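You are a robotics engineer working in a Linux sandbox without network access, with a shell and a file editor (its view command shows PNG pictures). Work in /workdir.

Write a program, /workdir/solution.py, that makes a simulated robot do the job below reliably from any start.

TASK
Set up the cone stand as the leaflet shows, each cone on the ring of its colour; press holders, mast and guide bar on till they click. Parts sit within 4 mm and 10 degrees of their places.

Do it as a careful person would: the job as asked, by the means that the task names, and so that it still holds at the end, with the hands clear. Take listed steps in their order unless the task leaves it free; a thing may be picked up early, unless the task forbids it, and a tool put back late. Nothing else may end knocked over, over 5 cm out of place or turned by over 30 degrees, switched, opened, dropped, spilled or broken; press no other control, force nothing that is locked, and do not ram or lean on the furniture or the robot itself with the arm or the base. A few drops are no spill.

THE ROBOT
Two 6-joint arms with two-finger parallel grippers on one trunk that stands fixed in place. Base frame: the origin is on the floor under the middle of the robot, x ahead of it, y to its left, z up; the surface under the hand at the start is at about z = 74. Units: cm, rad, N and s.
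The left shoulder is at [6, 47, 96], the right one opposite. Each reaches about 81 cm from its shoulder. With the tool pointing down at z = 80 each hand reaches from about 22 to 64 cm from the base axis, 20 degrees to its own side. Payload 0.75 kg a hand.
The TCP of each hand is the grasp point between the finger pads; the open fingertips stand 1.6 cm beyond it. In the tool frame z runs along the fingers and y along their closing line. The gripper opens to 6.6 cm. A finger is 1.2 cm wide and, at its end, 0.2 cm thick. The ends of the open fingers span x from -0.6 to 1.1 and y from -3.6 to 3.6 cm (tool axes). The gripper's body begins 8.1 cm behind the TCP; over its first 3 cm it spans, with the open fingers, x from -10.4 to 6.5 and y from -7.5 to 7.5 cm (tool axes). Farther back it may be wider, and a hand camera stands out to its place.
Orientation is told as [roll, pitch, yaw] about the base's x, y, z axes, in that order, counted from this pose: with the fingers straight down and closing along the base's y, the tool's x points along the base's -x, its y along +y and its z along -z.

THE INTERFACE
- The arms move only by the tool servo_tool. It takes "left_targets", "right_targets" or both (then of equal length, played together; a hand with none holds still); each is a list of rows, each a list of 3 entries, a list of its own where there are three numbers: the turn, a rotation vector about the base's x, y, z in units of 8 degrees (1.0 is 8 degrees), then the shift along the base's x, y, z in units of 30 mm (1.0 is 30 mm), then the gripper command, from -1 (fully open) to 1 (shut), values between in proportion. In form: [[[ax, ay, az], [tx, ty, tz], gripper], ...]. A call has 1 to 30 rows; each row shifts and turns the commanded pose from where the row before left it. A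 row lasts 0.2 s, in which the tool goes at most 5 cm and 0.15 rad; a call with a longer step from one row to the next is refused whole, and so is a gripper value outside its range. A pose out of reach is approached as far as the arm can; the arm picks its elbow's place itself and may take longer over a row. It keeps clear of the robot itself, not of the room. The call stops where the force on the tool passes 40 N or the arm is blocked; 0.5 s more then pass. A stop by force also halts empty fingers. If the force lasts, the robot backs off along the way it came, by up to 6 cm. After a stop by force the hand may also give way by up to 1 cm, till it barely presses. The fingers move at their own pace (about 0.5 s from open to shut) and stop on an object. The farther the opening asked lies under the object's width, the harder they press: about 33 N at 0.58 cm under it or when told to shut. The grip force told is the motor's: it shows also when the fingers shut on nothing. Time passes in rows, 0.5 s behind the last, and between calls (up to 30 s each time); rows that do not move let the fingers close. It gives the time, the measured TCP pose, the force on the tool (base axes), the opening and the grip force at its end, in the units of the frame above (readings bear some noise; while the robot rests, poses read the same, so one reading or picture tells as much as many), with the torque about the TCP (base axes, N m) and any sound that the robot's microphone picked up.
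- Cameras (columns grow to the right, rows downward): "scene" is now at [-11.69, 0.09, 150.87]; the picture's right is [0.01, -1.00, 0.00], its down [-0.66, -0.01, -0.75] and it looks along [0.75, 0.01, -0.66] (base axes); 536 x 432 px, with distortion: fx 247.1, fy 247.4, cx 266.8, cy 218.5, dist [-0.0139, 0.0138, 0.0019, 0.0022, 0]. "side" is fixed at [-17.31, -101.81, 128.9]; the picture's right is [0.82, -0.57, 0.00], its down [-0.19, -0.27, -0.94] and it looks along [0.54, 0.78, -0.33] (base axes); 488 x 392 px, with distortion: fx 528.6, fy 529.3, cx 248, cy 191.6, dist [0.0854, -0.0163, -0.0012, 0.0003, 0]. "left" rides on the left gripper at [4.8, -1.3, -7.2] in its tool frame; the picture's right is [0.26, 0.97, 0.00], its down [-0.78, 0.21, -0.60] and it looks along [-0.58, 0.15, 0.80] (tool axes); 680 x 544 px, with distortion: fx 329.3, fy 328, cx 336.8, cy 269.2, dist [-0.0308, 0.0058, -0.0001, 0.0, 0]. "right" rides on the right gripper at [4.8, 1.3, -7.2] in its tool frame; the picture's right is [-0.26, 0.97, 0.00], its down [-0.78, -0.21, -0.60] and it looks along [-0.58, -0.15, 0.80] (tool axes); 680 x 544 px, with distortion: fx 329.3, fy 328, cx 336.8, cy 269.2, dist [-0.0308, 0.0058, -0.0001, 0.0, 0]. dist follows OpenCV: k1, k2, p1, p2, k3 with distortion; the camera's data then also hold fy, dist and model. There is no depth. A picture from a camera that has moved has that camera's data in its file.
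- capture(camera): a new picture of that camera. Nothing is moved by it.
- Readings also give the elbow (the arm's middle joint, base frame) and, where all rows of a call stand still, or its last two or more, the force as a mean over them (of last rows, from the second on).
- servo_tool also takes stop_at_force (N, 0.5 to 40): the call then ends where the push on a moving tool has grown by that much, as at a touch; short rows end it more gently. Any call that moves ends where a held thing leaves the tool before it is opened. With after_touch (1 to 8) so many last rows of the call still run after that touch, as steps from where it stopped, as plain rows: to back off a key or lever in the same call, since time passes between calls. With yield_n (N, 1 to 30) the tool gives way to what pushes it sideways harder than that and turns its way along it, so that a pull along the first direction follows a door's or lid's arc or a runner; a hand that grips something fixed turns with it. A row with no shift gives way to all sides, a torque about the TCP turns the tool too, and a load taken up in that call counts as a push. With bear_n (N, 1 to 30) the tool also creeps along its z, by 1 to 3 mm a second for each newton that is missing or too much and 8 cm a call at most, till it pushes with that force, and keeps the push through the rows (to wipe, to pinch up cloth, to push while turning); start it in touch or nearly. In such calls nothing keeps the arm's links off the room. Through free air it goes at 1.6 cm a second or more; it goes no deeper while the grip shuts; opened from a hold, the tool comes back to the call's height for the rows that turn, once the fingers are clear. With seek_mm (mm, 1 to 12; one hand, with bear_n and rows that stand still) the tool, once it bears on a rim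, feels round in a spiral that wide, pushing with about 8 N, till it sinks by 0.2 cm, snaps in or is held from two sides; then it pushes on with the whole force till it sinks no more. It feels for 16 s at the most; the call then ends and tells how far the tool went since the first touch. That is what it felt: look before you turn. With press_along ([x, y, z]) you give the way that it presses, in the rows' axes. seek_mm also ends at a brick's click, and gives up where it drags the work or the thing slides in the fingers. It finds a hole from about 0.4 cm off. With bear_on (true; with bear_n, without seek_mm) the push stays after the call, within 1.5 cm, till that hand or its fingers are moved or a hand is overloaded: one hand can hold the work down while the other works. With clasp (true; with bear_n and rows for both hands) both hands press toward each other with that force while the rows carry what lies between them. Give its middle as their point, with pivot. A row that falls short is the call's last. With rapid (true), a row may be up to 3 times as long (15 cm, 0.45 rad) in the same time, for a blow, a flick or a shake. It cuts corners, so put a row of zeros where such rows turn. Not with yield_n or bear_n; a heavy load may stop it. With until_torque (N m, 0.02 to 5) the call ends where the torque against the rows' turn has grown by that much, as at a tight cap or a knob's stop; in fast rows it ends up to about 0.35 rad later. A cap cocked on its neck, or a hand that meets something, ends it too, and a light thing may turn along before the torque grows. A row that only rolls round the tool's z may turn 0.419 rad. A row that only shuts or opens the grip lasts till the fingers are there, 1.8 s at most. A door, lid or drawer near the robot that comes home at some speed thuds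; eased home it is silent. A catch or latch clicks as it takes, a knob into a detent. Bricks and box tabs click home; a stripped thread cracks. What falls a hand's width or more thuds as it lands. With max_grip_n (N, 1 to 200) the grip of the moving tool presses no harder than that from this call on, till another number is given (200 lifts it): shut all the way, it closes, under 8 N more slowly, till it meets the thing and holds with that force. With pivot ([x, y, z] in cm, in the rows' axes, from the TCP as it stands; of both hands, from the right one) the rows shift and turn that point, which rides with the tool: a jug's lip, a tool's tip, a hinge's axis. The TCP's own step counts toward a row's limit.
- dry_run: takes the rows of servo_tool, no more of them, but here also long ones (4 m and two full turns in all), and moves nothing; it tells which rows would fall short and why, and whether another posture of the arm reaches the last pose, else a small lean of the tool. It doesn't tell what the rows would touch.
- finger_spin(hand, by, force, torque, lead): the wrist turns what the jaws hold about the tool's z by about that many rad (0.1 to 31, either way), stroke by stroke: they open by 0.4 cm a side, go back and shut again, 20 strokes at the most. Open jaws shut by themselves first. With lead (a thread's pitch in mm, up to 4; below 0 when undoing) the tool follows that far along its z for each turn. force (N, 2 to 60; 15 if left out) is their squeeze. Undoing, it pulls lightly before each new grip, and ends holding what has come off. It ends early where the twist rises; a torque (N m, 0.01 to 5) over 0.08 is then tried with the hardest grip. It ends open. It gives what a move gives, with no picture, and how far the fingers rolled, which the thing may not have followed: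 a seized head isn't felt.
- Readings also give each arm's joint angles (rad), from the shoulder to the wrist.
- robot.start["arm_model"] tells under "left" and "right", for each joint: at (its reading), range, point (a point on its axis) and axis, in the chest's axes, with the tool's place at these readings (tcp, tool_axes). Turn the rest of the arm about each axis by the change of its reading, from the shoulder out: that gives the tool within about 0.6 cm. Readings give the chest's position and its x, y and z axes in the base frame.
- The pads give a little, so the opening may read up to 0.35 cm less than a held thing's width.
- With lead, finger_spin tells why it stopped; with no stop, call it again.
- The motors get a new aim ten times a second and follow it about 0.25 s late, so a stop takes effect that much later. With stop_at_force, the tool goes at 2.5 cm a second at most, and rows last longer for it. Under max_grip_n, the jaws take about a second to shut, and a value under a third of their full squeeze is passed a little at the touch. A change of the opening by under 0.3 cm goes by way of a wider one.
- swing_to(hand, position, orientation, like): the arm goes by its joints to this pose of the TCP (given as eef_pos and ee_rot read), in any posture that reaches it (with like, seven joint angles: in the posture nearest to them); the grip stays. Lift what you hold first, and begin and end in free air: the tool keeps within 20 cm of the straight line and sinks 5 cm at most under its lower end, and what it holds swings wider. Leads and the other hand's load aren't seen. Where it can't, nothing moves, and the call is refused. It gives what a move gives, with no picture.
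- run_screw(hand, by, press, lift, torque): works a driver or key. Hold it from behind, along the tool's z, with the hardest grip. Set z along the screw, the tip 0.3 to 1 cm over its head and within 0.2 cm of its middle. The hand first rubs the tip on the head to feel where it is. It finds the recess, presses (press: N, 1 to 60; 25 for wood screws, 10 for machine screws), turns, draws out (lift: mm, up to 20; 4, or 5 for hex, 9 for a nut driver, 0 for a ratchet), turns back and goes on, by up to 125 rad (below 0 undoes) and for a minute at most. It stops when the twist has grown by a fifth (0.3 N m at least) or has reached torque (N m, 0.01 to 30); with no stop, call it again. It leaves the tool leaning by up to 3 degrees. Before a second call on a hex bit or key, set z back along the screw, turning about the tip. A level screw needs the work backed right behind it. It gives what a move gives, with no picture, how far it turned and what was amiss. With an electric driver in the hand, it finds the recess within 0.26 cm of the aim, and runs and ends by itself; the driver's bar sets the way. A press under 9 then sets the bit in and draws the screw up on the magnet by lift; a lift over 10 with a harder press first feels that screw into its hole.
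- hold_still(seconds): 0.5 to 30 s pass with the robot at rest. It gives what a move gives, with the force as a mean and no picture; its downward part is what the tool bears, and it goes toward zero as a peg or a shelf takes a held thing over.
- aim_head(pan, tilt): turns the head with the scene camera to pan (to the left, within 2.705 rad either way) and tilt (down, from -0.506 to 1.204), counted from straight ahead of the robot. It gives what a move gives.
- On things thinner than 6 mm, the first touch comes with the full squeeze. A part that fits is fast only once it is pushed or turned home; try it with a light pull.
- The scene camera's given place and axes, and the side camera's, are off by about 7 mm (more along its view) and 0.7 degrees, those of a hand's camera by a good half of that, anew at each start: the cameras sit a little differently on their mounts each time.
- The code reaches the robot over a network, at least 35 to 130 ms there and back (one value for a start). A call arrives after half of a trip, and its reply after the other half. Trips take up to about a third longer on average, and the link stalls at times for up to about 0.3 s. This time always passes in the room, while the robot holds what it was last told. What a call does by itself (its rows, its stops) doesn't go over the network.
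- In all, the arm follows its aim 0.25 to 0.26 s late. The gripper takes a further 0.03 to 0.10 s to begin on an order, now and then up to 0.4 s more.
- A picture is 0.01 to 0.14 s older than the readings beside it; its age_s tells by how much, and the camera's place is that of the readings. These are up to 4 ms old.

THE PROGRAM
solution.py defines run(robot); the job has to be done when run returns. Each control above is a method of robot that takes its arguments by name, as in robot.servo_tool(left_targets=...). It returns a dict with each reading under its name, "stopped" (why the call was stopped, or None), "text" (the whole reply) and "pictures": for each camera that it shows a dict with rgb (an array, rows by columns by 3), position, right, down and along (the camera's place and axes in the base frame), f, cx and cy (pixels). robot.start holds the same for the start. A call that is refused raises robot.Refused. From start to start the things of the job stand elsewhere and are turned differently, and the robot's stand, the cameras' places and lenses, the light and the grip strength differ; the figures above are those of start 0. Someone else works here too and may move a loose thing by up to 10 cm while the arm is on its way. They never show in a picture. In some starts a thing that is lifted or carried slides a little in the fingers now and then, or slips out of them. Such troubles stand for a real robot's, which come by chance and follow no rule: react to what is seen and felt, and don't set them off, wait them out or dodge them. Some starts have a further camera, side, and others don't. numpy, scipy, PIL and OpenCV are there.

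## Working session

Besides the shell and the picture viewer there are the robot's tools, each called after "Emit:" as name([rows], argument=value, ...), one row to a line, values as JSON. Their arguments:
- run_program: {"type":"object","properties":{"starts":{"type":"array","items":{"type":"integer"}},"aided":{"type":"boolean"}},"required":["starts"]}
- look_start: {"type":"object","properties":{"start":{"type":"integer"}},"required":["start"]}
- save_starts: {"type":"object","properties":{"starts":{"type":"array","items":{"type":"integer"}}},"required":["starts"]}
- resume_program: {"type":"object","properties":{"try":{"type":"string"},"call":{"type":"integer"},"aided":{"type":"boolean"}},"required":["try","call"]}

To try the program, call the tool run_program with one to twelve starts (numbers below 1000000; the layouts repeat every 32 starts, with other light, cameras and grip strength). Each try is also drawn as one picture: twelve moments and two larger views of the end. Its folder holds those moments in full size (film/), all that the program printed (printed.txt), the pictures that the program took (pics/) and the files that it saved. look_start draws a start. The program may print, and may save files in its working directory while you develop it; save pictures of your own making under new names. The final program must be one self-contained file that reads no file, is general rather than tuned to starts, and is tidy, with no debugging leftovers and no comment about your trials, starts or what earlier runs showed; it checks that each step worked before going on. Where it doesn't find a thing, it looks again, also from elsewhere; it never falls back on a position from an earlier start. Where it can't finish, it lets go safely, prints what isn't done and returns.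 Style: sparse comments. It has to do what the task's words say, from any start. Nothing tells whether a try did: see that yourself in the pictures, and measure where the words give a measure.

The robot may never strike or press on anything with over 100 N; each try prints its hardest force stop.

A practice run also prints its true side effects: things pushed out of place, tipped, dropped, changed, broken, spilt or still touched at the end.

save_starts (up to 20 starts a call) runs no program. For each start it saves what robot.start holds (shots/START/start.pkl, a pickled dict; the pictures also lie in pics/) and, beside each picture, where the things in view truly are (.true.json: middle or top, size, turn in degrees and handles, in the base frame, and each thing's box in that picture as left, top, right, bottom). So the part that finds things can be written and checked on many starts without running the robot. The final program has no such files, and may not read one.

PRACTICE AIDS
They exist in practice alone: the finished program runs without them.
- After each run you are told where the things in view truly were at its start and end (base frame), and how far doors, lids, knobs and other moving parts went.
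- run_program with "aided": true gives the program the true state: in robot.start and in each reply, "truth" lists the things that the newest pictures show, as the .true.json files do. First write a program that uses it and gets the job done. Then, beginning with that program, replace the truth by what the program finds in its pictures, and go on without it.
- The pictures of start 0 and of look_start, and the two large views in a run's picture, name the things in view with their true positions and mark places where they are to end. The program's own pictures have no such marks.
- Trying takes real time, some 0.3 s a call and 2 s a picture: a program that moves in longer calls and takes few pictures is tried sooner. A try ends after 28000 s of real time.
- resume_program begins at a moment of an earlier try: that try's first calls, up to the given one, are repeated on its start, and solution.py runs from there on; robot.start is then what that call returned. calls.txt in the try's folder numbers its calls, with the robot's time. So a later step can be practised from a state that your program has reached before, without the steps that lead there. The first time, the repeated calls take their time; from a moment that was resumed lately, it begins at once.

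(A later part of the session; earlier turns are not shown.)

```bash
cd /workdir && awk '/insert left the mast/{f=1} f' runs/025_start24/trace.txt | grep -A1 "^  look" | grep -v "^--" | paste - - | sed 's/  */ /g; s/\t/ /' | cut -c1-200 | head -30; cat lz.py; grep -n "MAST\|SOCKET" src/c_models.py src/c_parts.py | cut -c1-220
```

```text
 look 69 left base None 0.0 0.0 mas+0.95 0.1s  mas true [52.7, 5.3, 93.9] tilt 0/1 err [ 0.57 -0.18 0.32] base [53.0, 5.5] -90.0 err [ 0.56 -0.22]
 look 70 right base True 0.03 0.0 mas+0.91 0.3s  mas true [52.8, 5.3, 94.1] tilt 0/0 err [ 0.63 -0.31 0.02] base [53.0, 5.5] -90.0 err [ 0.55 -0.23]
 look 71 right base True 0.04 0.1 mas+0.84 1.4s  mas true [52.8, 5.3, 94.2] tilt 0/2 err [ 0.76 -0.15 0.01] base [53.0, 5.5] -90.0 err [ 0.56 -0.23]
 look 72 right base True 0.01 0.1 mas+0.93 0.3s  mas true [52.7, 5.3, 93.4] tilt 1/0 err [ 0.82 -0.16 0.03] base [53.0, 5.5] -90.0 err [ 0.56 -0.22]
 look 73 right base True 0.0 0.0 mas+0.94 0.3s  mas true [52.9, 5.5, 92.5] tilt 0/2 err [ 0.89 -0.21 0. ] base [53.0, 5.5] -90.0 err [ 0.59 -0.23]
 look 74 left base None 0.0 0.0 mas+0.95 0.2s  mas true [52.9, 5.4, 94.0] tilt 0/0 err [ 0.5 -0.19 0.02] base [53.0, 5.5] -90.0 err [ 0.59 -0.23]
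 look 75 right base True 0.04 0.1 mas+0.85 gui+0.73 1.7s  mas true [52.9, 5.5, 94.1] tilt 0/0 err [ 0.66 -0.22 0.06] base [53.0, 5.5] -90.0 err [ 0.58 -0.23]
 look 76 right base True 0.03 0.0 mas+0.86 0.4s  mas true [52.9, 5.5, 94.2] tilt 0/1 err [ 0.65 -0.28 0.05] base [53.0, 5.5] -90.0 err [ 0.58 -0.23]
 look 77 right base True 0.01 0.0 mas+0.81 0.4s  mas true [53.0, 5.6, 93.5] tilt 0/0 err [ 0.59 -0.22 0.09] base [53.0, 5.5] -90.0 err [ 0.58 -0.23]
 look 78 right base True 0.0 0.0 mas+0.76 0.5s  mas true [53.2, 5.5, 92.4] tilt 1/1 err [ 0.66 -0.23 0.08] base [53.0, 5.5] -90.0 err [ 0.59 -0.21]
 look 79 left base None 0.0 0.0 mas+0.96 0.1s  mas true [53.1, 5.5, 93.9] tilt 2/2 err [ 0.56 -0.28 0.12] base [53.0, 5.5] -90.0 err [ 0.59 -0.21]
 look 80 right base True 0.01 0.0 mas+0.84 0.3s  mas true [53.1, 5.5, 94.0] tilt 2/2 err [ 0.61 -0.21 -0.02] base [53.0, 5.5] -90.0 err [ 0.57 -0.22]
 look 81 right base True 0.02 0.1 mas+0.93 0.3s  mas true [53.1, 5.5, 94.0] tilt 1/2 err [ 0.66 -0.17 0.06] base [53.0, 5.5] -90.0 err [ 0.57 -0.23]
 look 82 right base True 0.02 0.0 mas+0.90 0.2s  mas true [52.9, 5.5, 93.5] tilt 1/0 err [ 0.67 -0.22 0.09] base [53.0, 5.5] -90.0 err [ 0.57 -0.22]
 look 83 right base True 0.01 0.0 mas+0.92 1.6s  mas true [53.0, 5.4, 92.4] tilt 1/1 err [ 0.7 -0.21 0.01] base [53.0, 5.5] -90.0 err [ 0.58 -0.22]
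 look 84 left base None 0.0 0.0 mas+0.89 0.2s  mas true [53.1, 5.4, 94.3] tilt 0/0 err [ 0.56 -0.26 0.06] base [53.0, 5.5] -90.0 err [ 0.58 -0.22]
 look 85 right base True 0.03 0.1 mas+0.84 0.3s  mas true [53.1, 5.4, 94.3] tilt 0/0 err [ 0.63 -0.26 0.08] base [53.0, 5.5] -90.0 err [ 0.58 -0.22]
 look 86 right base True 0.06 0.1 mas+0.95 0.3s  mas true [53.1, 5.4, 94.3] tilt 0/0 err [ 0.63 -0.22 0.08] base [53.0, 5.5] -90.0 err [ 0.58 -0.22]
 look 87 right base True 0.01 0.0 mas+0.94 0.3s  mas true [53.3, 5.6, 93.5] tilt 0/0 err [ 0.67 -0.21 0.07] base [53.0, 5.5] -90.0 err [ 0.58 -0.22]
 look 88 right base True 0.01 0.0 mas+0.86 1.1s  mas true [53.4, 5.5, 92.5] tilt 0/1 err [ 0.81 -0.26 -0.01] base [53.0, 5.5] -90.0 err [ 0.59 -0.23]
 look 89 left base None 0.0 0.0 mas+0.95 0.1s  mas true [53.5, 5.5, 94.3] tilt 0/0 err [ 0.64 -0.25 -0.01] base [53.0, 5.5] -90.0 err [ 0.59 -0.23]
 look 90 right base True 0.03 0.1 mas+0.79 1.1s  mas true [53.5, 5.5, 94.3] tilt 0/1 err [ 0.7 -0.31 0.07] base [53.0, 5.5] -90.0 err [ 0.59 -0.23]
 look 91 right base True 0.01 0.1 mas+0.79 1.2s  mas true [53.6, 5.5, 94.3] tilt 0/1 err [ 0.74 -0.26 -0. ] base [53.0, 5.5] -90.0 err [ 0.59 -0.23]
 look 92 right base True 0.02 0.0 mas+0.84 0.9s  mas true [52.4, 5.6, 93.4] tilt 1/0 err [ 0.78 -0.36 0.03] base [53.0, 5.5] -90.0 err [ 0.59 -0.23]
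 look 93 right base True 0.02 0.0 mas+0.90 0.3s  mas true [52.9, 5.7, 92.5] tilt 0/1 err [ 0.79 -0.32 -0.09] base [53.0, 5.5] -90.0 err [ 0.57 -0.27]
 look 94 left base None 0.0 0.0 mas+0.94 0.1s  mas true [52.8, 5.7, 94.2] tilt 0/1 err [ 0.64 -0.34 -0.13] base [53.0, 5.5] -90.0 err [ 0.57 -0.27]
 look 95 right base True 0.01 0.0 mas+0.93 1.5s  mas true [52.8, 5.7, 94.2] tilt 0/2 err [ 0.91 -0.35 0.05] base [53.0, 5.5] -90.0 err [ 0.59 -0.27]
 look 96 right base True 0.02 0.0 mas+0.89 0.7s  mas true [52.8, 5.7, 94.3] tilt 0/1 err [ 0.85 -0.25 0.02] base [53.0, 5.5] -90.0 err [ 0.59 -0.26]
 look 97 right base True 0.03 0.0 mas+0.86 0.4s  mas true [52.7, 5.7, 93.4] tilt 1/1 err [ 0.74 -0.27 0.07] base [53.0, 5.5] -90.0 err [ 0.59 -0.26]
 look 98 right base True 0.01 0.0 mas+0.91 0.3s  mas true [52.9, 5.6, 92.3] tilt 0/0 err [ 0.78 -0.27 0.04] base [53.0, 5.5] -90.0 err [ 0.55 -0.24]
# lz.py RUN i,j,k part zoom w h [dz]: zoom round a part's origin
from dev import *
L=log(sys.argv[1]); idx=[int(i) for i in sys.argv[2].split(',')]; p=int(sys.argv[3]); z=float(sys.argv[4]); w,h=int(sys.argv[5]),int(sys.argv[6]); dz=float(sys.argv[7]) if len(sys.argv)>7 else 0
ims=[logshow(L[i],z,(apply(L[i]['parts'][p],[0,0,dz]),w,h)) for i in idx]
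mont(ims,'v/a.png',min(len(ims),max(1,int(1900/(w*z)))),labels=idx)
src/c_models.py:53:PIN_HEIGHT, SOCKET_HEIGHT = 3.8, 2.3
src/c_models.py:54:MAST_LENGTH, FOOT_LENGTH, TIP_LENGTH = 25.2, 2.2, 1.0
src/c_models.py:57:BASE = [Piece(block(both(1.0), both(1.2), (0, SOCKET_HEIGHT)), "any", edges=False),
src/c_models.py:58:        Piece(block(both(0.425), both(0.625), [SOCKET_HEIGHT]), "darker", facing=EZ)]
src/c_models.py:60:BASE_SOLIDS = [Solid(both(4.6), both(15.5), (BOARD_Z - BASE_Z, 0)), Solid(both(1.0), both(1.2), (0, SOCKET_HEIGHT))]
src/c_models.py:86:MAST, UPRIGHT_MAST = (
src/c_models.py:89:     Piece(block(both(0.25), both(0.375), (MAST_LENGTH - TIP_LENGTH, MAST_LENGTH)), look, weight=0.5)]
src/c_parts.py:81:MAST_KIND = Kind(
src/c_parts.py:82:    solids=[frustum(0.8, 0.8, 0, 3.7), frustum(0.5, 0.5, 3.7, MAST_LENGTH)],
src/c_parts.py:83:    shell=balls(np.linspace(0.5, MAST_LENGTH - 0.5, 20)[:, None] * EZ, 0.7),
src/c_parts.py:84:    middle=[0, 0, MAST_LENGTH / 2], width=1.2, length=MAST_LENGTH, turns=2, entry=FOOT_LENGTH, openings=(3.4, 3.0),
```

```bash
cd /workdir && python3 lz.py 025_start24 70,71,72,73,77,78,83,98 8 5 92 100 1.0 2>&1 | tail -3; sed -n 48,137p src/c_models.py
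```

```text
    return (corners[:, None] + ring(r, n=12)).reshape(-1, 3)


PIN_Y = dict(zip(COLOURS, (12.0, 4.8, -4.8, -12.0)))
TABLE_Z, BOARD_Z, BASE_Z = 74.0, 75.3, 77.5
PIN_HEIGHT, SOCKET_HEIGHT = 3.8, 2.3
MAST_LENGTH, FOOT_LENGTH, TIP_LENGTH = 25.2, 2.2, 1.0

# The base's frame lies on its top face, with y along the row and the colour tabs toward -x.
BASE = [Piece(block(both(1.0), both(1.2), (0, SOCKET_HEIGHT)), "any", edges=False),
        Piece(block(both(0.425), both(0.625), [SOCKET_HEIGHT]), "darker", facing=EZ)]
BASE_BODY = [Piece(block(both(4.5), both(15.3), (BOARD_Z - BASE_Z, -0.3)), "any")]
BASE_SOLIDS = [Solid(both(4.6), both(15.5), (BOARD_Z - BASE_Z, 0)), Solid(both(1.0), both(1.2), (0, SOCKET_HEIGHT))]
for colour, y in PIN_Y.items():
    BASE += [Piece(ring(3.386, 0, y, 64), colour, "white", EZ),
             Piece(ring(2.092, 0, y, 48), "white", colour, EZ),
             Piece(block([-4.6], (y - 1.6, y + 1.6), (-0.63, -1.42)), "darker", facing=-EX, weight=0.5),
             Piece(lathe((0.3, 0), (0.3, PIN_HEIGHT), y=y, n=8), "any", edges=False)]
    BASE_SOLIDS.append(frustum(0.3, 0.3, 0, PIN_HEIGHT, y))

# The board with the rests of the mast and the bar; its frame lies in the middle of its top face.
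BOARD = [Piece(block(both(15), both(31), (TABLE_Z - BOARD_Z, 0)), "darker")]
BOARD_SOLID = Solid(both(15), both(31), (TABLE_Z - BOARD_Z, 0))
RESTS = [Solid((x - 1.15, x + 1.15), (y - 0.5, y + 0.5), (0, 1.4)) for x, y in ((-5, 6.3), (-5, -8), (-10.8, 8.6), (-10.8, -8.6))]

PLATFORM = [Piece(block((8, 19.5), (y - 8, y + 8), (80, 83.5)), "any") for y in range(-64, 65, 16)]

# The leaflet's frame lies in the middle of its lower edge, with z up its face.
LEAFLET = [Piece(block([0], both(21), (0, 29.7)), "white", facing=-EX)]
LEAFLET_SOLIDS = [Solid((-1, 1.5), both(21.7), (-0.5, 30.2)), Solid((0, 17), both(21.7), (0, 10)), Solid((0, 10), both(21.7), (0, 20))]
LEAFLET_LEAN = 0.48

HOLDER = [Piece(lathe((2.4, 0), (2.4, 0.28), n=48), "dark"),
          Piece(lathe((1.925, 0.28), (1.465, 4.05), (0.7, 4.2)), "dark", weight=0.4),
          Piece(ring(0.316, 4.2), "darker", facing=EZ)]

# Long parts come in lengths, so that those before the camera count while the rest lies behind it.
# The steel mast looks grey where it lies; upright, it mirrors the table.
MAST, UPRIGHT_MAST = (
    [Piece(block(both(0.4), both(0.6), (0, FOOT_LENGTH)), "dark"),
     Piece(lathe((0.8, FOOT_LENGTH), (0.8, 3.45), (0.6, 3.7)), "dark"),
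     Piece(block(both(0.25), both(0.375), (MAST_LENGTH - TIP_LENGTH, MAST_LENGTH)), look, weight=0.5)]
    + [Piece(lathe((0.5, z), (0.5, z + 4.1), n=24), look, weight=0.5) for z in 3.7 + 4.1 * np.arange(5)]
    for look in ("steel", "mirror"))

# The bar's frame lies at the mouth of its socket, with y along it.
BAR = [Piece(rounded(0.79, 1.5, 0.3, (0, 1.65)), "dark"),
       Piece(block(both(0.3), both(0.42), [0]), "darker", facing=-EZ, weight=0.3)]
BAR += [Piece(rounded(0.65, 3.3, 0.4, (0.885, 1.55)) + y * EY, "dark") for y in (-9.7, -3.9, 3.9, 9.7)]
BAR += [Piece(ring(0.48, z, y, 24), "lighter", "dark", facing)
        for y in PIN_Y.values() for z, facing in ((1.62, EZ), (0.85, -EZ))]
UPSIDE_DOWN = pose([0, 0, 2.44], about(1, np.pi))


def cone_model(colour):
    return [Piece(lathe((2.63, 0.81), (2.79, 1.1), (1.94, 9.6), (1.68, 9.9), n=48), colour),
            Piece(lathe((2.345, 0), (2.255, 0.81)), "grey", weight=0.7),
            Piece(lathe((1.14, 9.9), (1.05, 10.6)), "grey", weight=0.7),
            Piece(ring(0.83, 10.6), "darker", facing=EZ),
            Piece(ring(2.045), "darker", facing=-EZ, weight=0.5)]


def finger_model(gap):
    """The pieces that the hand camera is aligned by, and those that hide things from it."""
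    tip = block((-0.198, 0.782), (0, 0.204), [1.59])
    root = np.array([[-2.58, 0.653, -5], [1.606, 1.972, -2.5], [1.606, 0.41, -2.5]])
    seam = (0.96 * root + 0.04 * root.mean(0))[:, None] + 0.1 * np.r_[np.eye(3), -np.eye(3)]
    whole = np.r_[tip, block((-3.0, 2.3), (0.75, 3.0), [-6]), block((-1.7, 1.606), [1.972], [-2.5])]
    heel = np.r_[block((-3.0, 3.1), (0.65, 2.8), (-5.1, -7.5)), block([2.0], (0.5, 2.65), [-3.9])]
    edges, cover = [], []
    for side in (1, -1):
        place = lambda X: (X.reshape(-1, 3) + [0, gap / 2, 0]) * [1, side, 1]
        edges += [Piece(place(np.r_[tip, root]), "black"), Piece(place(seam), "black", edges=False)]
        cover += [Piece(place(whole), "any"), Piece(place(heel), "any")]
    return edges, cover


def find_mount(view, tool, gap):
    """The hand camera's true pose in the tool frame, from the outline of the fingers."""
    view.T = inv(tool) @ view.read
    edges, _ = finger_model(gap)
    prior = spread((0.25, 0.25, 0.6), 0.3, view.T[:3, :3])
    best = Fit(np.eye(4), prior)
    for along in (0, -0.6, 0.6, -1.2, 1.2, -1.8, 1.8):
        T = best_shift(view, edges, pose(along * view.T[:3, 2]), (), 36)
        fit = fit_model(view, edges, T, prior, reaches=(16, 10, 6, 3, 2, 2), centre=np.eye(4))
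        best = max(best, fit, key=lambda f: f.support)
        if best.support > 0.9:
            break
    return inv(best.T) @ view.T, best.support
```

View /workdir/v/a.png

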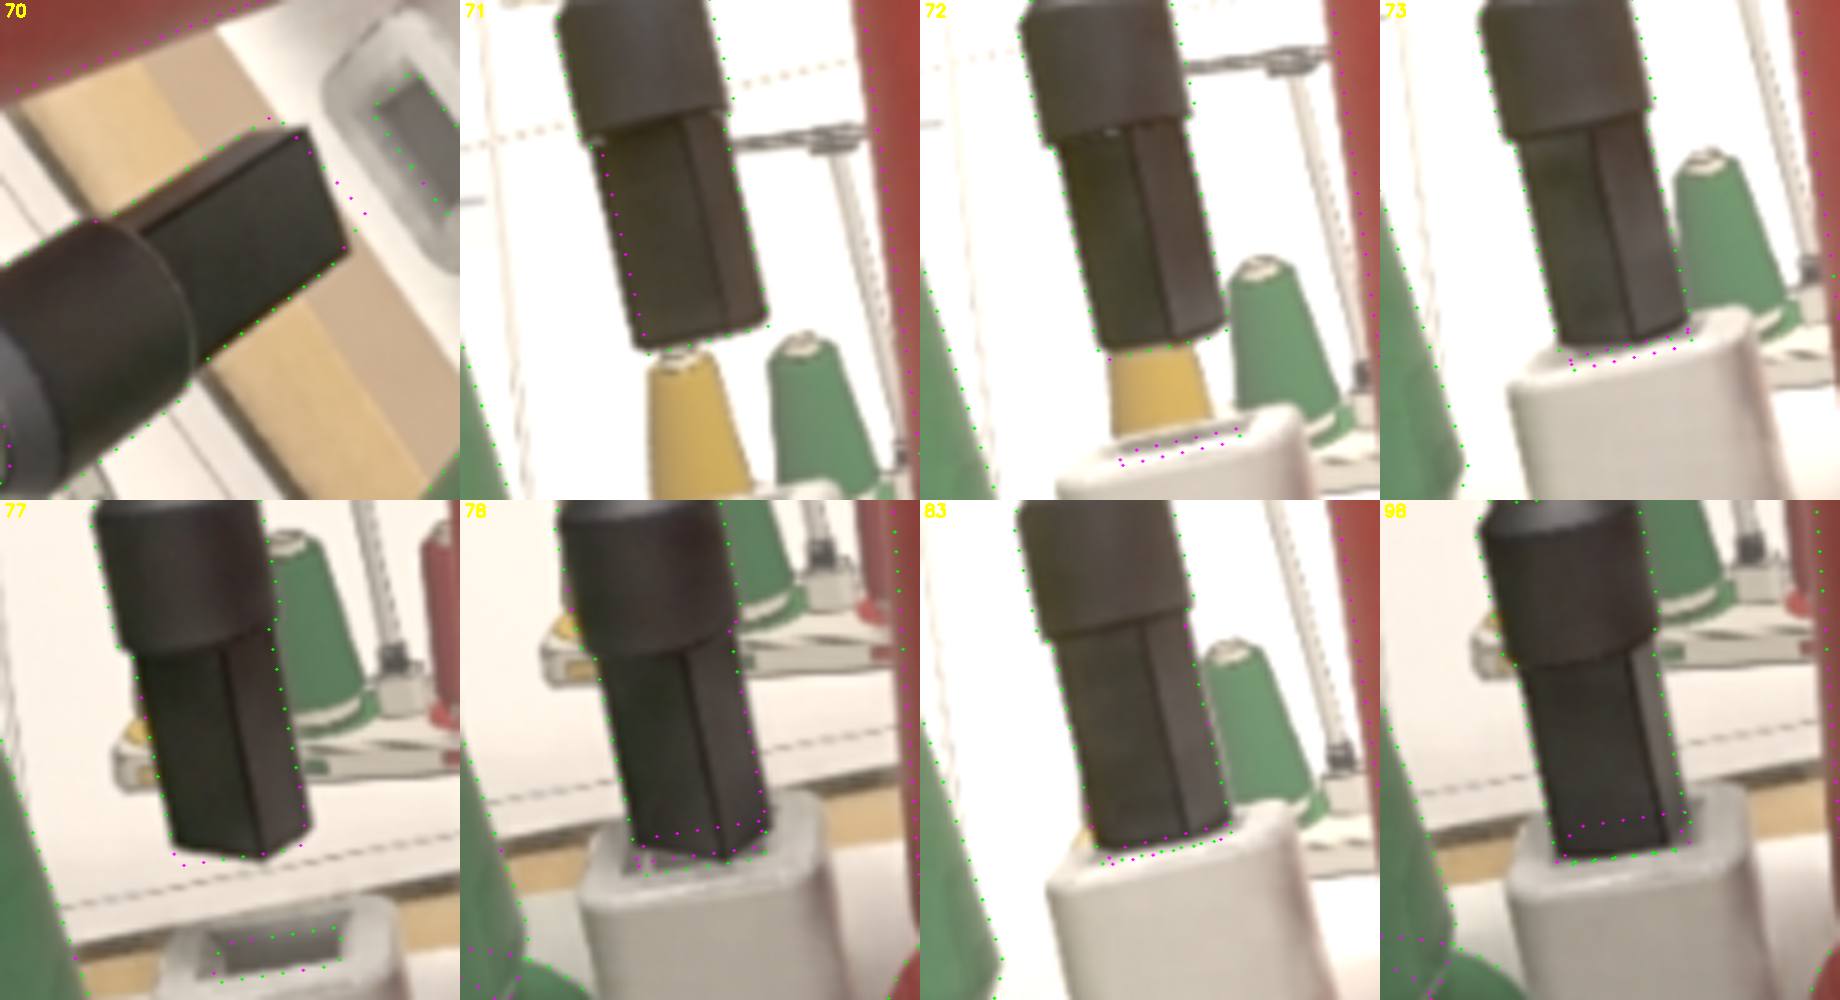

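```bash
cd /workdir && cat src/b_vision.py
```

```text
# ---------------------------------------------------------------- pictures and edge fitting

COLOURS = ("yellow", "green", "red", "blue")
EDGE_BIAS, MIRROR_BIAS = 0.35, 1.5


class Piece:
    """A convex part of a model. A flat one (with a facing) is seen from that side only."""

    def __init__(self, points, look, around=None, facing=None, weight=1.0, edges=True):
        self.points = np.asarray(points, float)
        self.look, self.around, self.facing = look, around, facing
        self.weight, self.edges = weight, edges
        self.planes = None
        if facing is None:
            self.planes = np.unique(ConvexHull(self.points).equations.round(5), axis=0)

    def moved(self, T, trust):
        other = copy.copy(self)
        other.points, other.weight = apply(T, self.points), trust * self.weight
        if self.facing is None:
            other.planes = self.planes @ inv(T)
        else:
            other.facing = T[:3, :3] @ self.facing
        return other

    def hides(self, eye, X, margin=0.0, beyond=-0.12):
        """Whether the sight lines from eye to X (and so much farther) pass through the piece."""
        d = X - eye
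        length = np.linalg.norm(d, axis=1)
        start = self.planes[:, :3] @ eye + self.planes[:, 3] - margin
        rate = (d / length[:, None]) @ self.planes[:, :3].T
        t = -start / np.where(np.abs(rate) < 1e-9, 1e-9, rate)
        enter = np.where(rate < 0, t, -np.inf).max(1)
        leave = np.where(rate >= 0, t, np.inf).min(1)
        return (enter < leave) & (enter < length + beyond) & (leave > 0)


class View:
    """A picture with its camera; T (columns: right, down, along) is the camera's pose."""

    def __init__(self, pic, gain=1.0):
        u, _, v = np.linalg.svd(np.array([pic["right"], pic["down"], pic["along"]], float).T)
        self.read = pose(pic["position"], u @ v)
        self.T = self.read
        self.K = np.array([[pic["f"], 0, pic["cx"]], [0, pic.get("fy", pic["f"]), pic["cy"]], [0, 0, 1.0]])
        self.dist = np.array(pic.get("dist", [0] * 5), float)
        self.gain = gain
        self.rgb = cv2.GaussianBlur((np.asarray(pic["rgb"]) * gain).astype(np.float32), (0, 0), 0.6)
        self.height, self.width = self.rgb.shape[:2]
        self.blocked = self.blank()
        self.maps = {}

    @property
    def eye(self):
        return self.T[:3, 3]

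    def regained(self, gain):
        other = copy.copy(self)
        other.rgb, other.gain, other.maps = (self.rgb * gain / self.gain).astype(np.float32), gain, {}
        return other

    def likeness(self, look):
        if not self.maps:
            log = np.log(self.rgb + 6)
            u, v = log[..., 0] - log[..., 1], log[..., 2] - log[..., 1]
            value = self.rgb.max(2)
            level, tint = np.log(value + 8), np.maximum(np.abs(u), np.abs(v))
            neutral = soft(u - v, 0.44, 0.26) * soft(tint, 0.34, 0.22)
            dull = soft(0.48 - (u - v) + 0.55 * (5.2 - level), 0.2, 0.45)
            self.maps = {
                "yellow": soft(-v, 0.55, 0.74) * soft(u, 0.5, 0.38) * soft(u, -0.15, -0.05) * soft(-v - u, 0.3, 0.45),
                "green": soft(np.minimum(-u, -v), 0.04, 0.18),
                "red": soft(u, 0.42, 0.65) * soft(u + v, 0.05, 0.3),
                "blue": soft(np.minimum(v, v - u - 0.15), 0.08, 0.22),
                "level": level,
                "grey": neutral,
                "dark": np.maximum(dull * soft(tint, 0.4, 0.28) * soft(value, 175, 135), soft(value, 50, 30)),
                "steel": np.maximum(soft(u - v, 0.42, 0.28), soft(value, 135, 100)) * soft(tint, 0.45, 0.33),
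                "black": soft(value, 95, 55),
                "white": neutral * soft(value, 90, 150),
                "odd": np.maximum(np.maximum(dull, soft(u - v, 0.34, 0.2)), soft(u - v, 0.8, 1) * soft(value, 70, 100)),
            }
        return self.maps[look]

    def project(self, X):
        C = (np.asarray(X) - self.eye) @ self.T[:3, :3]
        z = np.maximum(C[..., 2], 0.05)
        x, y = C[..., 0] / z, C[..., 1] / z
        r = np.minimum(x * x + y * y, 2.5)
        k1, k2, p1, p2, k3 = self.dist
        g = 1 + r * (k1 + r * (k2 + r * k3))
        cx, cy = np.clip(x, -1.6, 1.6), np.clip(y, -1.6, 1.6)
        x, y = x * g + 2 * p1 * cx * cy + p2 * (r + 2 * cx * cx), y * g + p1 * (r + 2 * cy * cy) + 2 * p2 * cx * cy
        return np.stack([self.K[0, 0] * x + self.K[0, 2], self.K[1, 1] * y + self.K[1, 2]], -1)

    def depth(self, X):
        return (np.asarray(X) - self.eye) @ self.T[:3, 2]

    def rays(self, uv):
        n = cv2.undistortPoints(np.asarray(uv, float).reshape(-1, 1, 2), self.K, self.dist).reshape(-1, 2)
        return np.c_[n, np.ones(len(n))] @ self.T[:3, :3].T

    def at_height(self, uv, z):
        r = self.rays(uv)
        return self.eye + r * ((z - self.eye[2]) / np.minimum(r[:, 2], -1e-3))[:, None]

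    def open_at(self, uv, border=3):
        u, v = np.round(uv[..., 0]).astype(int), np.round(uv[..., 1]).astype(int)
        inside = (u >= border) & (u < self.width - border) & (v >= border) & (v < self.height - border)
        return inside & (self.blocked[v.clip(0, self.height - 1), u.clip(0, self.width - 1)] == 0)

    def patch(self, point, half, scale):
        """A view of what lies within half (cm) round a point, at scale pixels a cm, and a way to cut maps to it."""
        zoom, size = scale * self.depth(point) / self.K[0, 0], int(2 * half * scale)
        A = np.r_[np.c_[zoom * np.eye(2), size / 2 - zoom * self.project(point)], [[0, 0, 1]]]
        small = copy.copy(self)
        small.K, small.width, small.height = A @ self.K, size, size
        return small, lambda image: cv2.warpAffine(cv2.GaussianBlur(image, (0, 0), 0.35 / zoom), A[:2], (size, size))

    def blank(self):
        return np.zeros((self.height, self.width), np.uint8)

    def paint(self, image, pieces, T, value=1):
        for piece in pieces:
            X = apply(T, piece.points)
            X = X[self.depth(X) > 0.4]
            if len(X) > 2:
                hull = cv2.convexHull(self.project(X).clip(-2e4, 2e4).astype(np.float32))
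                cv2.fillConvexPoly(image, np.round(hull * 16).astype(np.int32), value, cv2.LINE_8, 4)
        return image


def sample(image, uv):
    uv = uv.astype(np.float32)
    return cv2.remap(image, uv[..., 0], uv[..., 1], cv2.INTER_LINEAR, borderMode=cv2.BORDER_REPLICATE)


def in_sight(view, X, others):
    """Which points show in the picture, past the other models (pieces, pose)."""
    keep = view.open_at(view.project(X))
    for pieces, T in others:
        eye, local = apply(inv(T), view.eye), apply(inv(T), X)
        for piece in pieces:
            if piece.planes is not None and keep.any():
                keep[keep] = ~piece.hides(eye, local[keep], 0.15, 0.0)
    return keep


def outline(view, pieces, T, others=(), spacing=4.0):
    """Visible outline points of a model: (points in its frame, outward picture normals, piece numbers)."""
    eye = apply(inv(T), view.eye)
    points, normals, owners = [], [], []
    for k, piece in enumerate(pieces):
        P = piece.points
        if not piece.edges or (piece.facing is not None and unit(eye - P.mean(0)) @ piece.facing < 0.12):
            continue
        C = apply(inv(view.T) @ T, P)
        if C[:, 2].min() < 0.5:
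            continue
        order = cv2.convexHull((C[:, :2] / C[:, 2:] * 300).astype(np.float32), returnPoints=False)[:, 0]
        A, B = P[order], P[np.roll(order, -1)]
        step = view.project(apply(T, B)) - view.project(apply(T, A))
        ends = np.r_[0, np.cumsum(np.linalg.norm(step, axis=1) + 1e-6)]
        count = int(np.clip(ends[-1] / spacing, 8, 160))
        at = (np.arange(count) + 0.5) * ends[-1] / count
        i = np.searchsorted(ends, at) - 1
        points.append(A[i] + (B[i] - A[i]) * ((at - ends[i]) / (ends[i + 1] - ends[i]))[:, None])
        normals.append(unit(np.c_[step[i, 1], -step[i, 0]]))
        owners.append(np.full(count, k))
    if not points:
        return np.zeros((0, 3)), np.zeros((0, 2)), np.zeros(0, int)
    X, N, K = np.concatenate(points), np.concatenate(normals), np.concatenate(owners)
    keep = view.open_at(view.project(apply(T, X)))
    X, N, K = X[keep], N[keep], K[keep]
    for k, piece in enumerate(pieces):
        if piece.planes is not None and len(X):
            same = np.array([p.look == piece.look and p.facing is None for p in pieces])[K]
            keep = (K == k) | ~piece.hides(eye, X, 0.02, np.where(same, 99.0, -0.25))
            X, N, K = X[keep], N[keep], K[keep]
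    keep = in_sight(view, apply(T, X), others)
    return X[keep], N[keep], K[keep]


def edge_gate(view, pieces, K, inner, outer):
    """How well the picture inside and outside an edge has the looks that the pieces ask for."""
    gate = np.ones(inner.shape[:-1], np.float32)
    for look, around in {(pieces[k].look, pieces[k].around) for k in np.unique(K)}:
        rows = np.array([(p.look, p.around) == (look, around) for p in pieces])[K]
        inside = lambda name: sample(view.likeness(name), inner[rows])
        outside = lambda name: sample(view.likeness(name), outer[rows])
        if look in ("darker", "lighter"):
            g = soft((outside("level") - inside("level")) * (1 if look == "darker" else -1), 0.05, 0.35)
        elif look == "dark":
            g = soft(outside("level") - inside("level"), -0.15, 0.25) * (0.65 + 0.35 * inside("dark")) \
                * (1 - 0.6 * outside("dark"))
        elif look == "mirror":
            g = 0.25 + 0.75 * soft(outside("level") - inside("level"), 0.02, 0.2)
        elif look == "steel":
            g = 0.5 + 0.5 * (inside("grey") - outside("grey"))
        else:
            g = inside(look) * (1 if around else 1 - 0.85 * outside(look))
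        gate[rows] = g * outside(around) if around else g
    return gate


def find_edges(view, pieces, K, uv, N, reach):
    """Offsets (px) along the normals to the best edges, and how good these are."""
    s = np.arange(-reach - 1.5, reach + 1.6, 0.5)
    line = uv[:, None] + N[:, None] * s[None, :, None]
    colour = sample(view.rgb, line)
    slope = np.linalg.norm(colour[:, 4:] - colour[:, :-4], axis=2)
    left, mid, right = slope[:, :-2], slope[:, 1:-1], slope[:, 2:]
    line, s = line[:, 3:-3], s[3:-3]
    gate = edge_gate(view, pieces, K, line - 2.2 * N[:, None], line + 2.2 * N[:, None])
    quality = gate * mid / (mid + 14) * ((mid >= left) & (mid > right)) * view.open_at(line)
    best = (quality * (1 - 0.45 * (s / (reach + 0.5)) ** 2)).argmax(1)
    rows = np.arange(len(uv))
    a, b, c = left[rows, best], mid[rows, best], right[rows, best]
    return s[best] + 0.25 * np.clip((a - c) / np.minimum(a - 2 * b + c, -1e-6), -1, 1), quality[rows, best]


def best_shift(view, pieces, T, others, reach):
    """Searches the picture round the expected outline; gives T moved across the line of sight."""
    X, N, K = outline(view, pieces, T, others, 6.0)
    if len(X) < 8:
        return T
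    X, N, K = (a[::1 + len(K) // 160] for a in (X, N, K))
    uv = view.project(apply(T, X))
    stride = 2.0 if reach < 26 else 3.0
    s = np.arange(-reach, reach + 0.1, stride)
    shifts = np.stack(np.meshgrid(s, s), -1).reshape(-1, 2)
    at = uv[:, None] + shifts[None]
    gate = edge_gate(view, pieces, K, at - 3 * N[:, None], at + 3 * N[:, None]) * view.open_at(at)
    shift = shifts[(gate.mean(0) * (1 - 0.2 * (shifts ** 2).sum(1) / reach ** 2)).argmax()]
    middle = apply(T, X.mean(0))
    centre = view.project(middle)
    a, b = view.rays([centre, centre + shift])
    return shifted(T, (unit(b) - unit(a)) * np.linalg.norm(middle - view.eye))


def spread(shift, twist, axes=None):
    """Information matrix of a pose known to so many cm and degrees along the given axes."""
    A = np.kron(np.eye(2), np.eye(3) if axes is None else axes)
    sigma = np.r_[np.broadcast_to(shift, 3), np.broadcast_to(twist, 3) * DEG]
    return A @ np.diag(sigma ** -2.0) @ A.T


class Fit:
    """Pose T of a model, with the share (support) and number (count) of outline points that met an edge."""

    def __init__(self, T, info, support=0.0, count=0):
        self.T, self.info, self.support, self.count = T, info, support, count


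def fit_model(view, pieces, T, prior, others=(), reaches=(8, 5, 3, 2), centre=None):
    """Moves a model till its outline lies on the edges in the view; prior holds it near centre."""
    centre = T if centre is None else centre
    weights, mirrors = np.array([p.weight for p in pieces]), np.array([p.look == "mirror" for p in pieces])
    for reach in reaches:
        X, N, K = outline(view, pieces, T, others)
        if len(X) < 6:
            return Fit(T, prior)
        uv = view.project(apply(T, X))
        offset, quality = find_edges(view, pieces, K, uv, N, reach)
        goal, weight = uv + N * offset[:, None], quality * (quality > 0.15) * weights[K]
        if np.count_nonzero(weight) < 6:
            return Fit(T, prior)
        # A picture's outlines may all show too wide or too narrow, and highlights do the same to each mirroring piece.
        groups, member = np.unique(np.where(mirrors[K], K, -1), return_inverse=True)
        member, bias = np.eye(len(groups))[member], np.where(groups < 0, EDGE_BIAS, MIRROR_BIAS)
        for scale in np.array([0.6, 0.35, 0.25, 0.25]) * reach:
            W = apply(T, X)
            uv = view.project(W)
            miss = ((goal - uv) * N).sum(1)
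            G = np.stack([((view.project(W + 0.01 * e) - uv) * N).sum(1) * 100 for e in np.eye(3)], 1)
            J, scale = np.c_[G, np.cross(W - T[:3, 3], G)], scale + mirrors[K]
            w = weight / (1 + (miss / scale) ** 2) ** 2 / np.maximum(scale, 0.7) ** 2
            lean, total = (J.T * w) @ member, w @ member + bias ** -2
            info = prior + (J.T * w) @ J - lean / total @ lean.T
            pull = -prior @ between(centre, T) + J.T @ (w * miss) - lean / total @ (w * miss @ member)
            T = nudge(T, np.linalg.solve(info, pull))
    met = (weight > 0) & (np.abs(miss) < 1.2 + mirrors[K])
    shares = [met[kind].mean() for kind in (mirrors[K], ~mirrors[K]) if kind.sum() >= min(20, len(K) / 2)]
    return Fit(T, info, np.mean(shares), int(met.sum()))


def search_model(view, pieces, T, prior, others, reach):
    """Like fit_model for a pose that may be off by reach pixels, and nearer or farther than thought."""
    if reach <= 9:
        best = fit_model(view, pieces, T, prior, others, (7, 4, 2, 2))
        if best.support > 0.75:
            return best
    else:
        best = Fit(T, prior)
    X = outline(view, pieces, T, others)[0]
    sight = apply(T, X.mean(0)) - view.eye if len(X) else np.zeros(3)
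    for scale in (0, -1, 1):
        start = shifted(T, sight * scale * np.clip(reach / 330, 0.03, 0.07))
        start = best_shift(view, pieces, start, others, max(reach, 10))
        fit = fit_model(view, pieces, start, prior, others, (14, 9, 6, 4, 2, 2), T)
        best = max(best, fit, key=lambda f: f.support)
        if best.support > 0.8:
            break
    return best
```

```bash
cd /workdir && cat src/c_parts.py; sed -n 75,203p src/g_find.py
```

```text
# ---------------------------------------------------------------- parts and the ways to grip them

PINCH = np.array([0.29, 0, 0.7])


class Kind:
    """A kind of part. Grips are tool poses in the part's frame, turns its symmetries, rests the ways it may lie."""

    def __init__(self, solids, shell, middle, width, length, turns, entry, openings, rests, pinches, clicks=True):
        self.solids, self.shell, self.middle = solids, shell, np.array(middle, float)
        self.width, self.length, self.entry, self.clicks = width, length, entry, clicks
        self.turns, self.round = pose(R=about(2, np.arange(turns) * 2 * np.pi / turns)), turns > 2
        self.wide, self.narrow = openings
        self.rests = [(about(2, heading * DEG) @ about(1, tilt * DEG) @ about(2, roll * DEG), liking)
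                      for headings, tilt, roll, liking in rests for heading in headings]
        points, ways, closings, likings = (np.array(a * 2, float) for a in map(list, zip(*pinches)))
        closings[len(pinches):] *= -1
        likings[len(pinches):] -= 0.5 * self.round
        R = np.stack([np.cross(closings, ways), closings, ways], -1)
        self.grips, self.likings = pose(points - R @ PINCH, R), likings
        self.firm, self.steady = self.is_firm(self.grips), self.is_steady(self.grips)

    def is_firm(self, grip):
        """Whether the pads, and not just the tips, are on the part."""
        return np.min([s.distance(grip[..., :3, 3] + grip[..., :3, :3] @ PINCH) for s in self.solids], 0) < 0.25

    def is_steady(self, grip):
        """Whether a firm grip is also so near the axis that the part won't swing when it is pressed on."""
        return self.is_firm(grip) & (np.linalg.norm(grip[..., :2, 3] + grip[..., :2, :3] @ PINCH, axis=-1) < 4.3)

    def differ(self, A, B):
        """The angle between two turns of the part, its symmetries aside."""
        if self.round:
            return angle(A[:, 2], B[:, 2])
        return min(np.linalg.norm(turn_of(A @ T[:3, :3] @ B.T)) for T in self.turns)


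def round_pinch(height, slant, liking, heading=0, short=0.0):
    """A pinch on the axis, or so far short of it; slant (degrees) is the fingers' angle from straight down it."""
    R = about(2, heading * DEG)
    return height * EZ - short * R @ EX, R @ about(1, -slant * DEG) @ -EZ, R @ EY, liking


def mast_pinches():
    return [round_pinch(z, slant, -((z - 11) / 8) ** 2 - ((slant - 65) / 60) ** 2 - 3 * short, heading, short)
            for z in (9, 11.5, 14, 16.5, 19) for heading in range(0, 180, 15)
            for slants, short in (((35, 45, 55, 65, 75, 90, 110), 0), ((55, 70, 90), 0.5)) for slant in slants]


def bar_pinches():
    pinches = [([0, 0, 2.1], -EZ, EX, -3)]
    for y in (0, 2.6, -2.6, 3.4, -3.4, 6.4, -6.4, 10.2, -10.2):
        for slant in range(-70, 71, 10):
            way, liking = about(0, slant * DEG) @ -EZ, -0.3 * abs(y) - abs(slant) / 200
            pinches += [([0, y, 1.25 if y else 1.1], way, EX, liking), ([0, y, 1.25 if y else 0.45], -way, EX, liking - 1)]
            if slant % 20 == 0:
                across = about(2, slant * DEG) @ EX
                pinches.append(([0, y, 1.25], across, EZ, liking - 2) if y else ([-0.3, 0, 0.85], across, EZ, liking - 1.5))
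    return pinches


HOLDER_KIND = Kind(
    solids=[frustum(2.4, 2.4, 0, 0.28), frustum(1.93, 1.45, 0.28, 4.2)],
    shell=balls(np.r_[ring(2, 0.3, n=10), ring(1.3, 2.2, n=6), ring(1.1, 3.8, n=6)], 0.45),
    middle=[0, 0, 1.9], width=3.6, length=5.5, turns=24, entry=PIN_HEIGHT, openings=(5.8, 5.0),
    rests=[([0], 0, 0, 1), (range(0, 360, 45), 15, 0, 0.96), (range(0, 360, 30), 29, 0, 0.96),
           (range(0, 360, 20), 103.5, 0, 0.88), ([0], 180, 0, 0.85)],
    pinches=[round_pinch(2.2, slant, -((slant - 33) / 35) ** 2)
             for slant in (0, 15, 25, 35, 42, 49, 56, 65, 90, 115, 140, 170)])

CONE_KIND = Kind(
    solids=[frustum(2.35, 2.35, 0, 0.8), frustum(2.82, 1.92, 0.8, 9.9), frustum(1.15, 1.05, 9.9, 10.6)],
    shell=balls(np.concatenate([ring(2.2 - 0.1 * z, z, n=9) for z in (0.6, 3, 5.5, 8, 10)]), 0.65),
    middle=[0, 0, 4.9], width=4.8, length=11, turns=24, entry=3.9, openings=(6.6, 6.2), clicks=False,
    rests=[([0], 0, 0, 1), (range(0, 360, 45), 16, 0, 0.92), (range(0, 360, 10), 95.7, 0, 0.98)],
    pinches=[round_pinch(z, slant, -((z - 6.3) / 3.5) ** 2 - ((slant - 50) / 70) ** 2)
             for z in (3.5, 5, 6.5, 8.3) for slant in (0, 20, 35, 45, 55, 65, 75, 85, 100, 112, 122, 131, 140)])

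MAST_KIND = Kind(
    solids=[frustum(0.8, 0.8, 0, 3.7), frustum(0.5, 0.5, 3.7, MAST_LENGTH)],
    shell=balls(np.linspace(0.5, MAST_LENGTH - 0.5, 20)[:, None] * EZ, 0.7),
    middle=[0, 0, MAST_LENGTH / 2], width=1.2, length=MAST_LENGTH, turns=2, entry=FOOT_LENGTH, openings=(3.4, 3.0),
    rests=[(range(0, 360, 4), 90, 90, 1)], pinches=mast_pinches())

BAR_KIND = Kind(
    solids=[Solid(both(0.8), both(1.5), (0, 1.65)), Solid(both(0.65), both(13), (0.85, 1.65))],
    shell=np.r_[balls(np.linspace(-12.5, 12.5, 20)[:, None] * EY + 1.2 * EZ, 0.6), balls(block([0], both(0.8), [0.6]), 0.8)],
    middle=[0, 0, 1.2], width=1.4, length=26, turns=2, entry=TIP_LENGTH, openings=(3.6, 3.4),
    rests=[(range(0, 180, 5), 0, 0, 1), (range(0, 180, 5), 180, 0, 0.97), (range(0, 360, 5), 90, 0, 0.9)],
    pinches=bar_pinches())


class Part:
    """A thing to be fitted. Its pose is kept in the frame of what bears it: a hand, the base or the room."""

    def __init__(self, name, kind, pieces, look):
        self.name, self.kind, self.pieces, self.look = name, kind, pieces, look
        self.bearer = self.local = self.cov = self.seat = self.viewer = None
        self.fitted, self.mishaps = False, 0

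    @property
    def known(self):
        return self.local is not None

    @property
    def T(self):
        return self.local if self.bearer is None else self.bearer.frame() @ self.local

    @property
    def middle(self):
        return apply(self.T, self.kind.middle)

    @property
    def loose(self):
        return self.known and self.bearer is None

    def put(self, T, bearer=None):
        self.bearer, self.local = bearer, T if bearer is None else inv(bearer.frame()) @ T

    def blur(self, shift, twist):
        """Adds doubt (cm, degrees) about the middle; cov is that of the origin, in the part's own axes."""
        more = moved_cov(np.linalg.inv(spread(shift, twist)), -self.kind.middle)
        self.cov = more if self.cov is None else self.cov + more

    def forget(self):
        self.bearer = self.local = self.cov = None
        self.fitted = False
    shares = []
    for k in np.unique(K):
        look = pieces[k].look
        if look in COLOURS + ("dark",):
            inner = apply(T, 0.6 * X[K == k] + 0.4 * pieces[k].points.mean(0))
            inner = inner[in_sight(view, inner, [([p for p in pieces if p.look != look], T), *others])]
            shares += list(sample(view.likeness(look), view.project(inner)[None])[0]) if len(inner) else []
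    return np.mean(shares) if len(shares) > 8 else 0.5


def hub_shown(view, T, others):
    """How much of the outline of the bar's hub meets an edge; it tells which side is up."""
    X, N, K = outline(view, BAR, T, others)
    if np.sum(K == 0) < 15:
        return np.nan
    offset, quality = find_edges(view, BAR, K, view.project(apply(T, X)), N, 2)
    return np.mean(((quality > 0.15) & (np.abs(offset) < 1.2))[K == 0])


def lengthwise(view, pieces, T, others, axis, within=1.5):
    """How well a slender part's outline meets the edges, and the share of its ends and marks that do."""
    X, N, K = outline(view, pieces, T, others)
    if len(X) < 10:
        return 0, np.nan
    uv = view.project(apply(T, X))
    offset, quality = find_edges(view, pieces, K, uv, N, int(within) + 1)
    met = (quality > 0.15) & (np.abs(offset) < within + np.array([p.look == "mirror" for p in pieces])[K])
    across = np.abs((unit(view.project(apply(T, X + axis)) - uv) * N).sum(1)) > 0.6
    marks = across | np.array([np.ptp(p.points @ axis) < 3.5 for p in pieces])[K]
    return (met - 0.5) @ (1 + 2 * marks), met[marks].mean() if marks.sum() >= 12 else np.nan


def likely_slides(view, pieces, T, others, axis):
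    """The few places along its own length at which a slender part is most likely to be."""
    slides = np.arange(-8, 8.1, 0.25)
    worth, chosen = np.array([lengthwise(view, pieces, T @ pose(d * axis), others, axis, 4)[0] for d in slides]), []
    for d in slides[np.argsort(-worth)]:
        if len(chosen) < 3 and all(abs(d - other) > 1.1 for other in chosen):
            chosen.append(d)
    return [T @ pose(d * axis) for d in chosen]


def marked(view, pieces, T):
    """From -1 to 1: whether the holes that face the camera show."""
    shown = []
    for piece in pieces:
        if piece.look == "darker":
            middle = piece.points.mean(0)
            inner, outer = (view.project(apply(T, middle + k * (piece.points - middle))) for k in (0.5, 1.25 + 0.3 / np.ptp(piece.points[:, 0])))
            if unit(view.eye - apply(T, middle)) @ T[:3, :3] @ piece.facing > 0.3 and view.open_at(outer).all():
                inner, outer = (sample(view.likeness("level"), uv[None]).mean() for uv in (inner, outer))
                shown.append(2 * soft(outer - inner, 0.05, 0.3) - 1)
    return np.mean(shown) if shown else 0.0


def resting(room, part, R, eye, sight):
    """The pose with this turn in which the part has its middle on a line of sight and lies on the ground."""
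    P, height = (np.concatenate([p.points for p in part.pieces]) - part.kind.middle) @ R.T, BOARD_Z + 2
    for _ in range(3):
        middle = eye + sight * (height - eye[2]) / min(sight[2], -1e-3)
        height = (room.ground(middle + P) - P[:, 2]).max()
    middle = eye + sight * (height - eye[2]) / min(sight[2], -1e-3)
    return pose(middle - R @ part.kind.middle, R)


def match_shape(view, room, part, evidence, spot):
    """The poses, with their likings, in which a part that rests near a spot best covers the evidence."""
    kind = part.kind
    body = [p for p in part.pieces if p.facing is None and p.look != "grey"]
    small, cut = view.patch(spot, 1.05 * kind.length + 1, min(45 / kind.length + 1.5, 7))
    evidence = cut(evidence)
    placed = lambda R, pixel: resting(room, part, R, view.eye, small.rays(pixel)[0])

    def match(R, liking, pixel):
        shape = cv2.erode(small.paint(small.blank(), body, placed(R, pixel)), np.ones((2, 2)))
        u, v, w, h = cv2.boundingRect(shape)
        if not w:
            return -np.inf, 0, R, liking, pixel
        sums = cv2.matchTemplate(evidence, shape[v:v + h, u:u + w].astype(np.float32), cv2.TM_CCORR)
        _, most, _, at = cv2.minMaxLoc(sums)
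        return most * liking, most / shape.sum(), R, liking, pixel + np.array(at) - [u, v]

    score, chosen = lambda trial: trial[0], []
    for trial in sorted((match(R, liking, small.project(spot)) for R, liking in kind.rests), key=score, reverse=True):
        if len(chosen) < 5 and all(kind.differ(trial[2], other[2]) > 0.24 for other in chosen):
            chosen.append(trial)
    if not kind.round:
        places = lambda R, pixel: small.project(apply(placed(R, pixel), kind.shell[3:17:2, :3]))
        chosen = [max((match(R, liking, place) for place in places(R, pixel)), key=score) for _, _, R, liking, pixel in chosen]
    chosen = [max((match(about(2, a * DEG) @ R, liking, pixel) for a in (-3.5, -1.7, 0, 1.7, 3.5)), key=score)
              for _, _, R, liking, pixel in chosen]
    most = max(map(score, chosen))
    return [(placed(R, pixel), liking) for covered, share, R, liking, pixel in chosen if covered > 0.7 * most and share > 0.25]


def find_part(view, room, part, others, unseen, count=1):
    """Fits of a part wherever it lies in the picture, best first. unseen masks what tells nothing."""
    kind, found = part.kind, []
    evidence = (view.likeness(part.look) * 1.7 - 0.7) * (unseen == 0)
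    scale = view.K[0, 0] / (view.eye[2] - BOARD_Z)
    peaks = cv2.GaussianBlur(evidence, (0, 0), kind.width * scale / 4)
    for _ in range(count + 3):
        _, most, _, at = cv2.minMaxLoc(peaks)
        if most < 0.25 or sum(fit.support > 0.65 for fit in found) >= count:
            break
        fits = []
        for T, liking in match_shape(view, room, part, evidence, view.at_height(at, BOARD_Z + kind.width / 2)[0]):
            cov = moved_cov(np.linalg.inv(spread((1, 1, 0.4 if kind.round else 1), 7)), -T[:3, :3] @ kind.middle)
            fit = fit_model(view, part.pieces, T, np.linalg.inv(cov), others, (np.clip(scale, 4, 14), 5, 3, 2, 2))
            if fit.count > 12 and fit.support > 0.45 and filled(view, part.pieces, fit.T, others) > 0.45:
                fits.append(((fit.support + 0.1 * marked(view, part.pieces, fit.T)) * liking * fit.count ** 0.3, fit))
        cv2.circle(peaks, at, int(max(kind.width, 5) * scale * 0.6), 0, -1)
        if fits:
            found.append(max(fits, key=lambda pair: pair[0])[1])
            taken = grown(view.paint(view.blank(), part.pieces, found[-1].T), 0.5 * scale + 1) > 0
            peaks[taken], evidence[taken] = 0, np.minimum(evidence[taken], 0)
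    return sorted(found, key=lambda fit: -fit.support * fit.count ** 0.3)


def find_clues(view, unseen):
    """Points on the table round each patch that is unlike wood, the largest patch first."""
    odd = cv2.morphologyEx(((view.likeness("odd") > 0.5) & (unseen == 0)).astype(np.uint8), cv2.MORPH_CLOSE, np.ones((3, 3)))
    _, labels, stats, _ = cv2.connectedComponentsWithStats(odd)
    clues = []
    for k in 1 + np.argsort(-stats[1:, cv2.CC_STAT_AREA]):
        pixels = np.argwhere(labels == k)[:, ::-1]
        if len(pixels) >= 14:
            clues.append(view.at_height(pixels[np.random.default_rng(0).permutation(len(pixels))[:24]], BOARD_Z + 2))
    return clues
```

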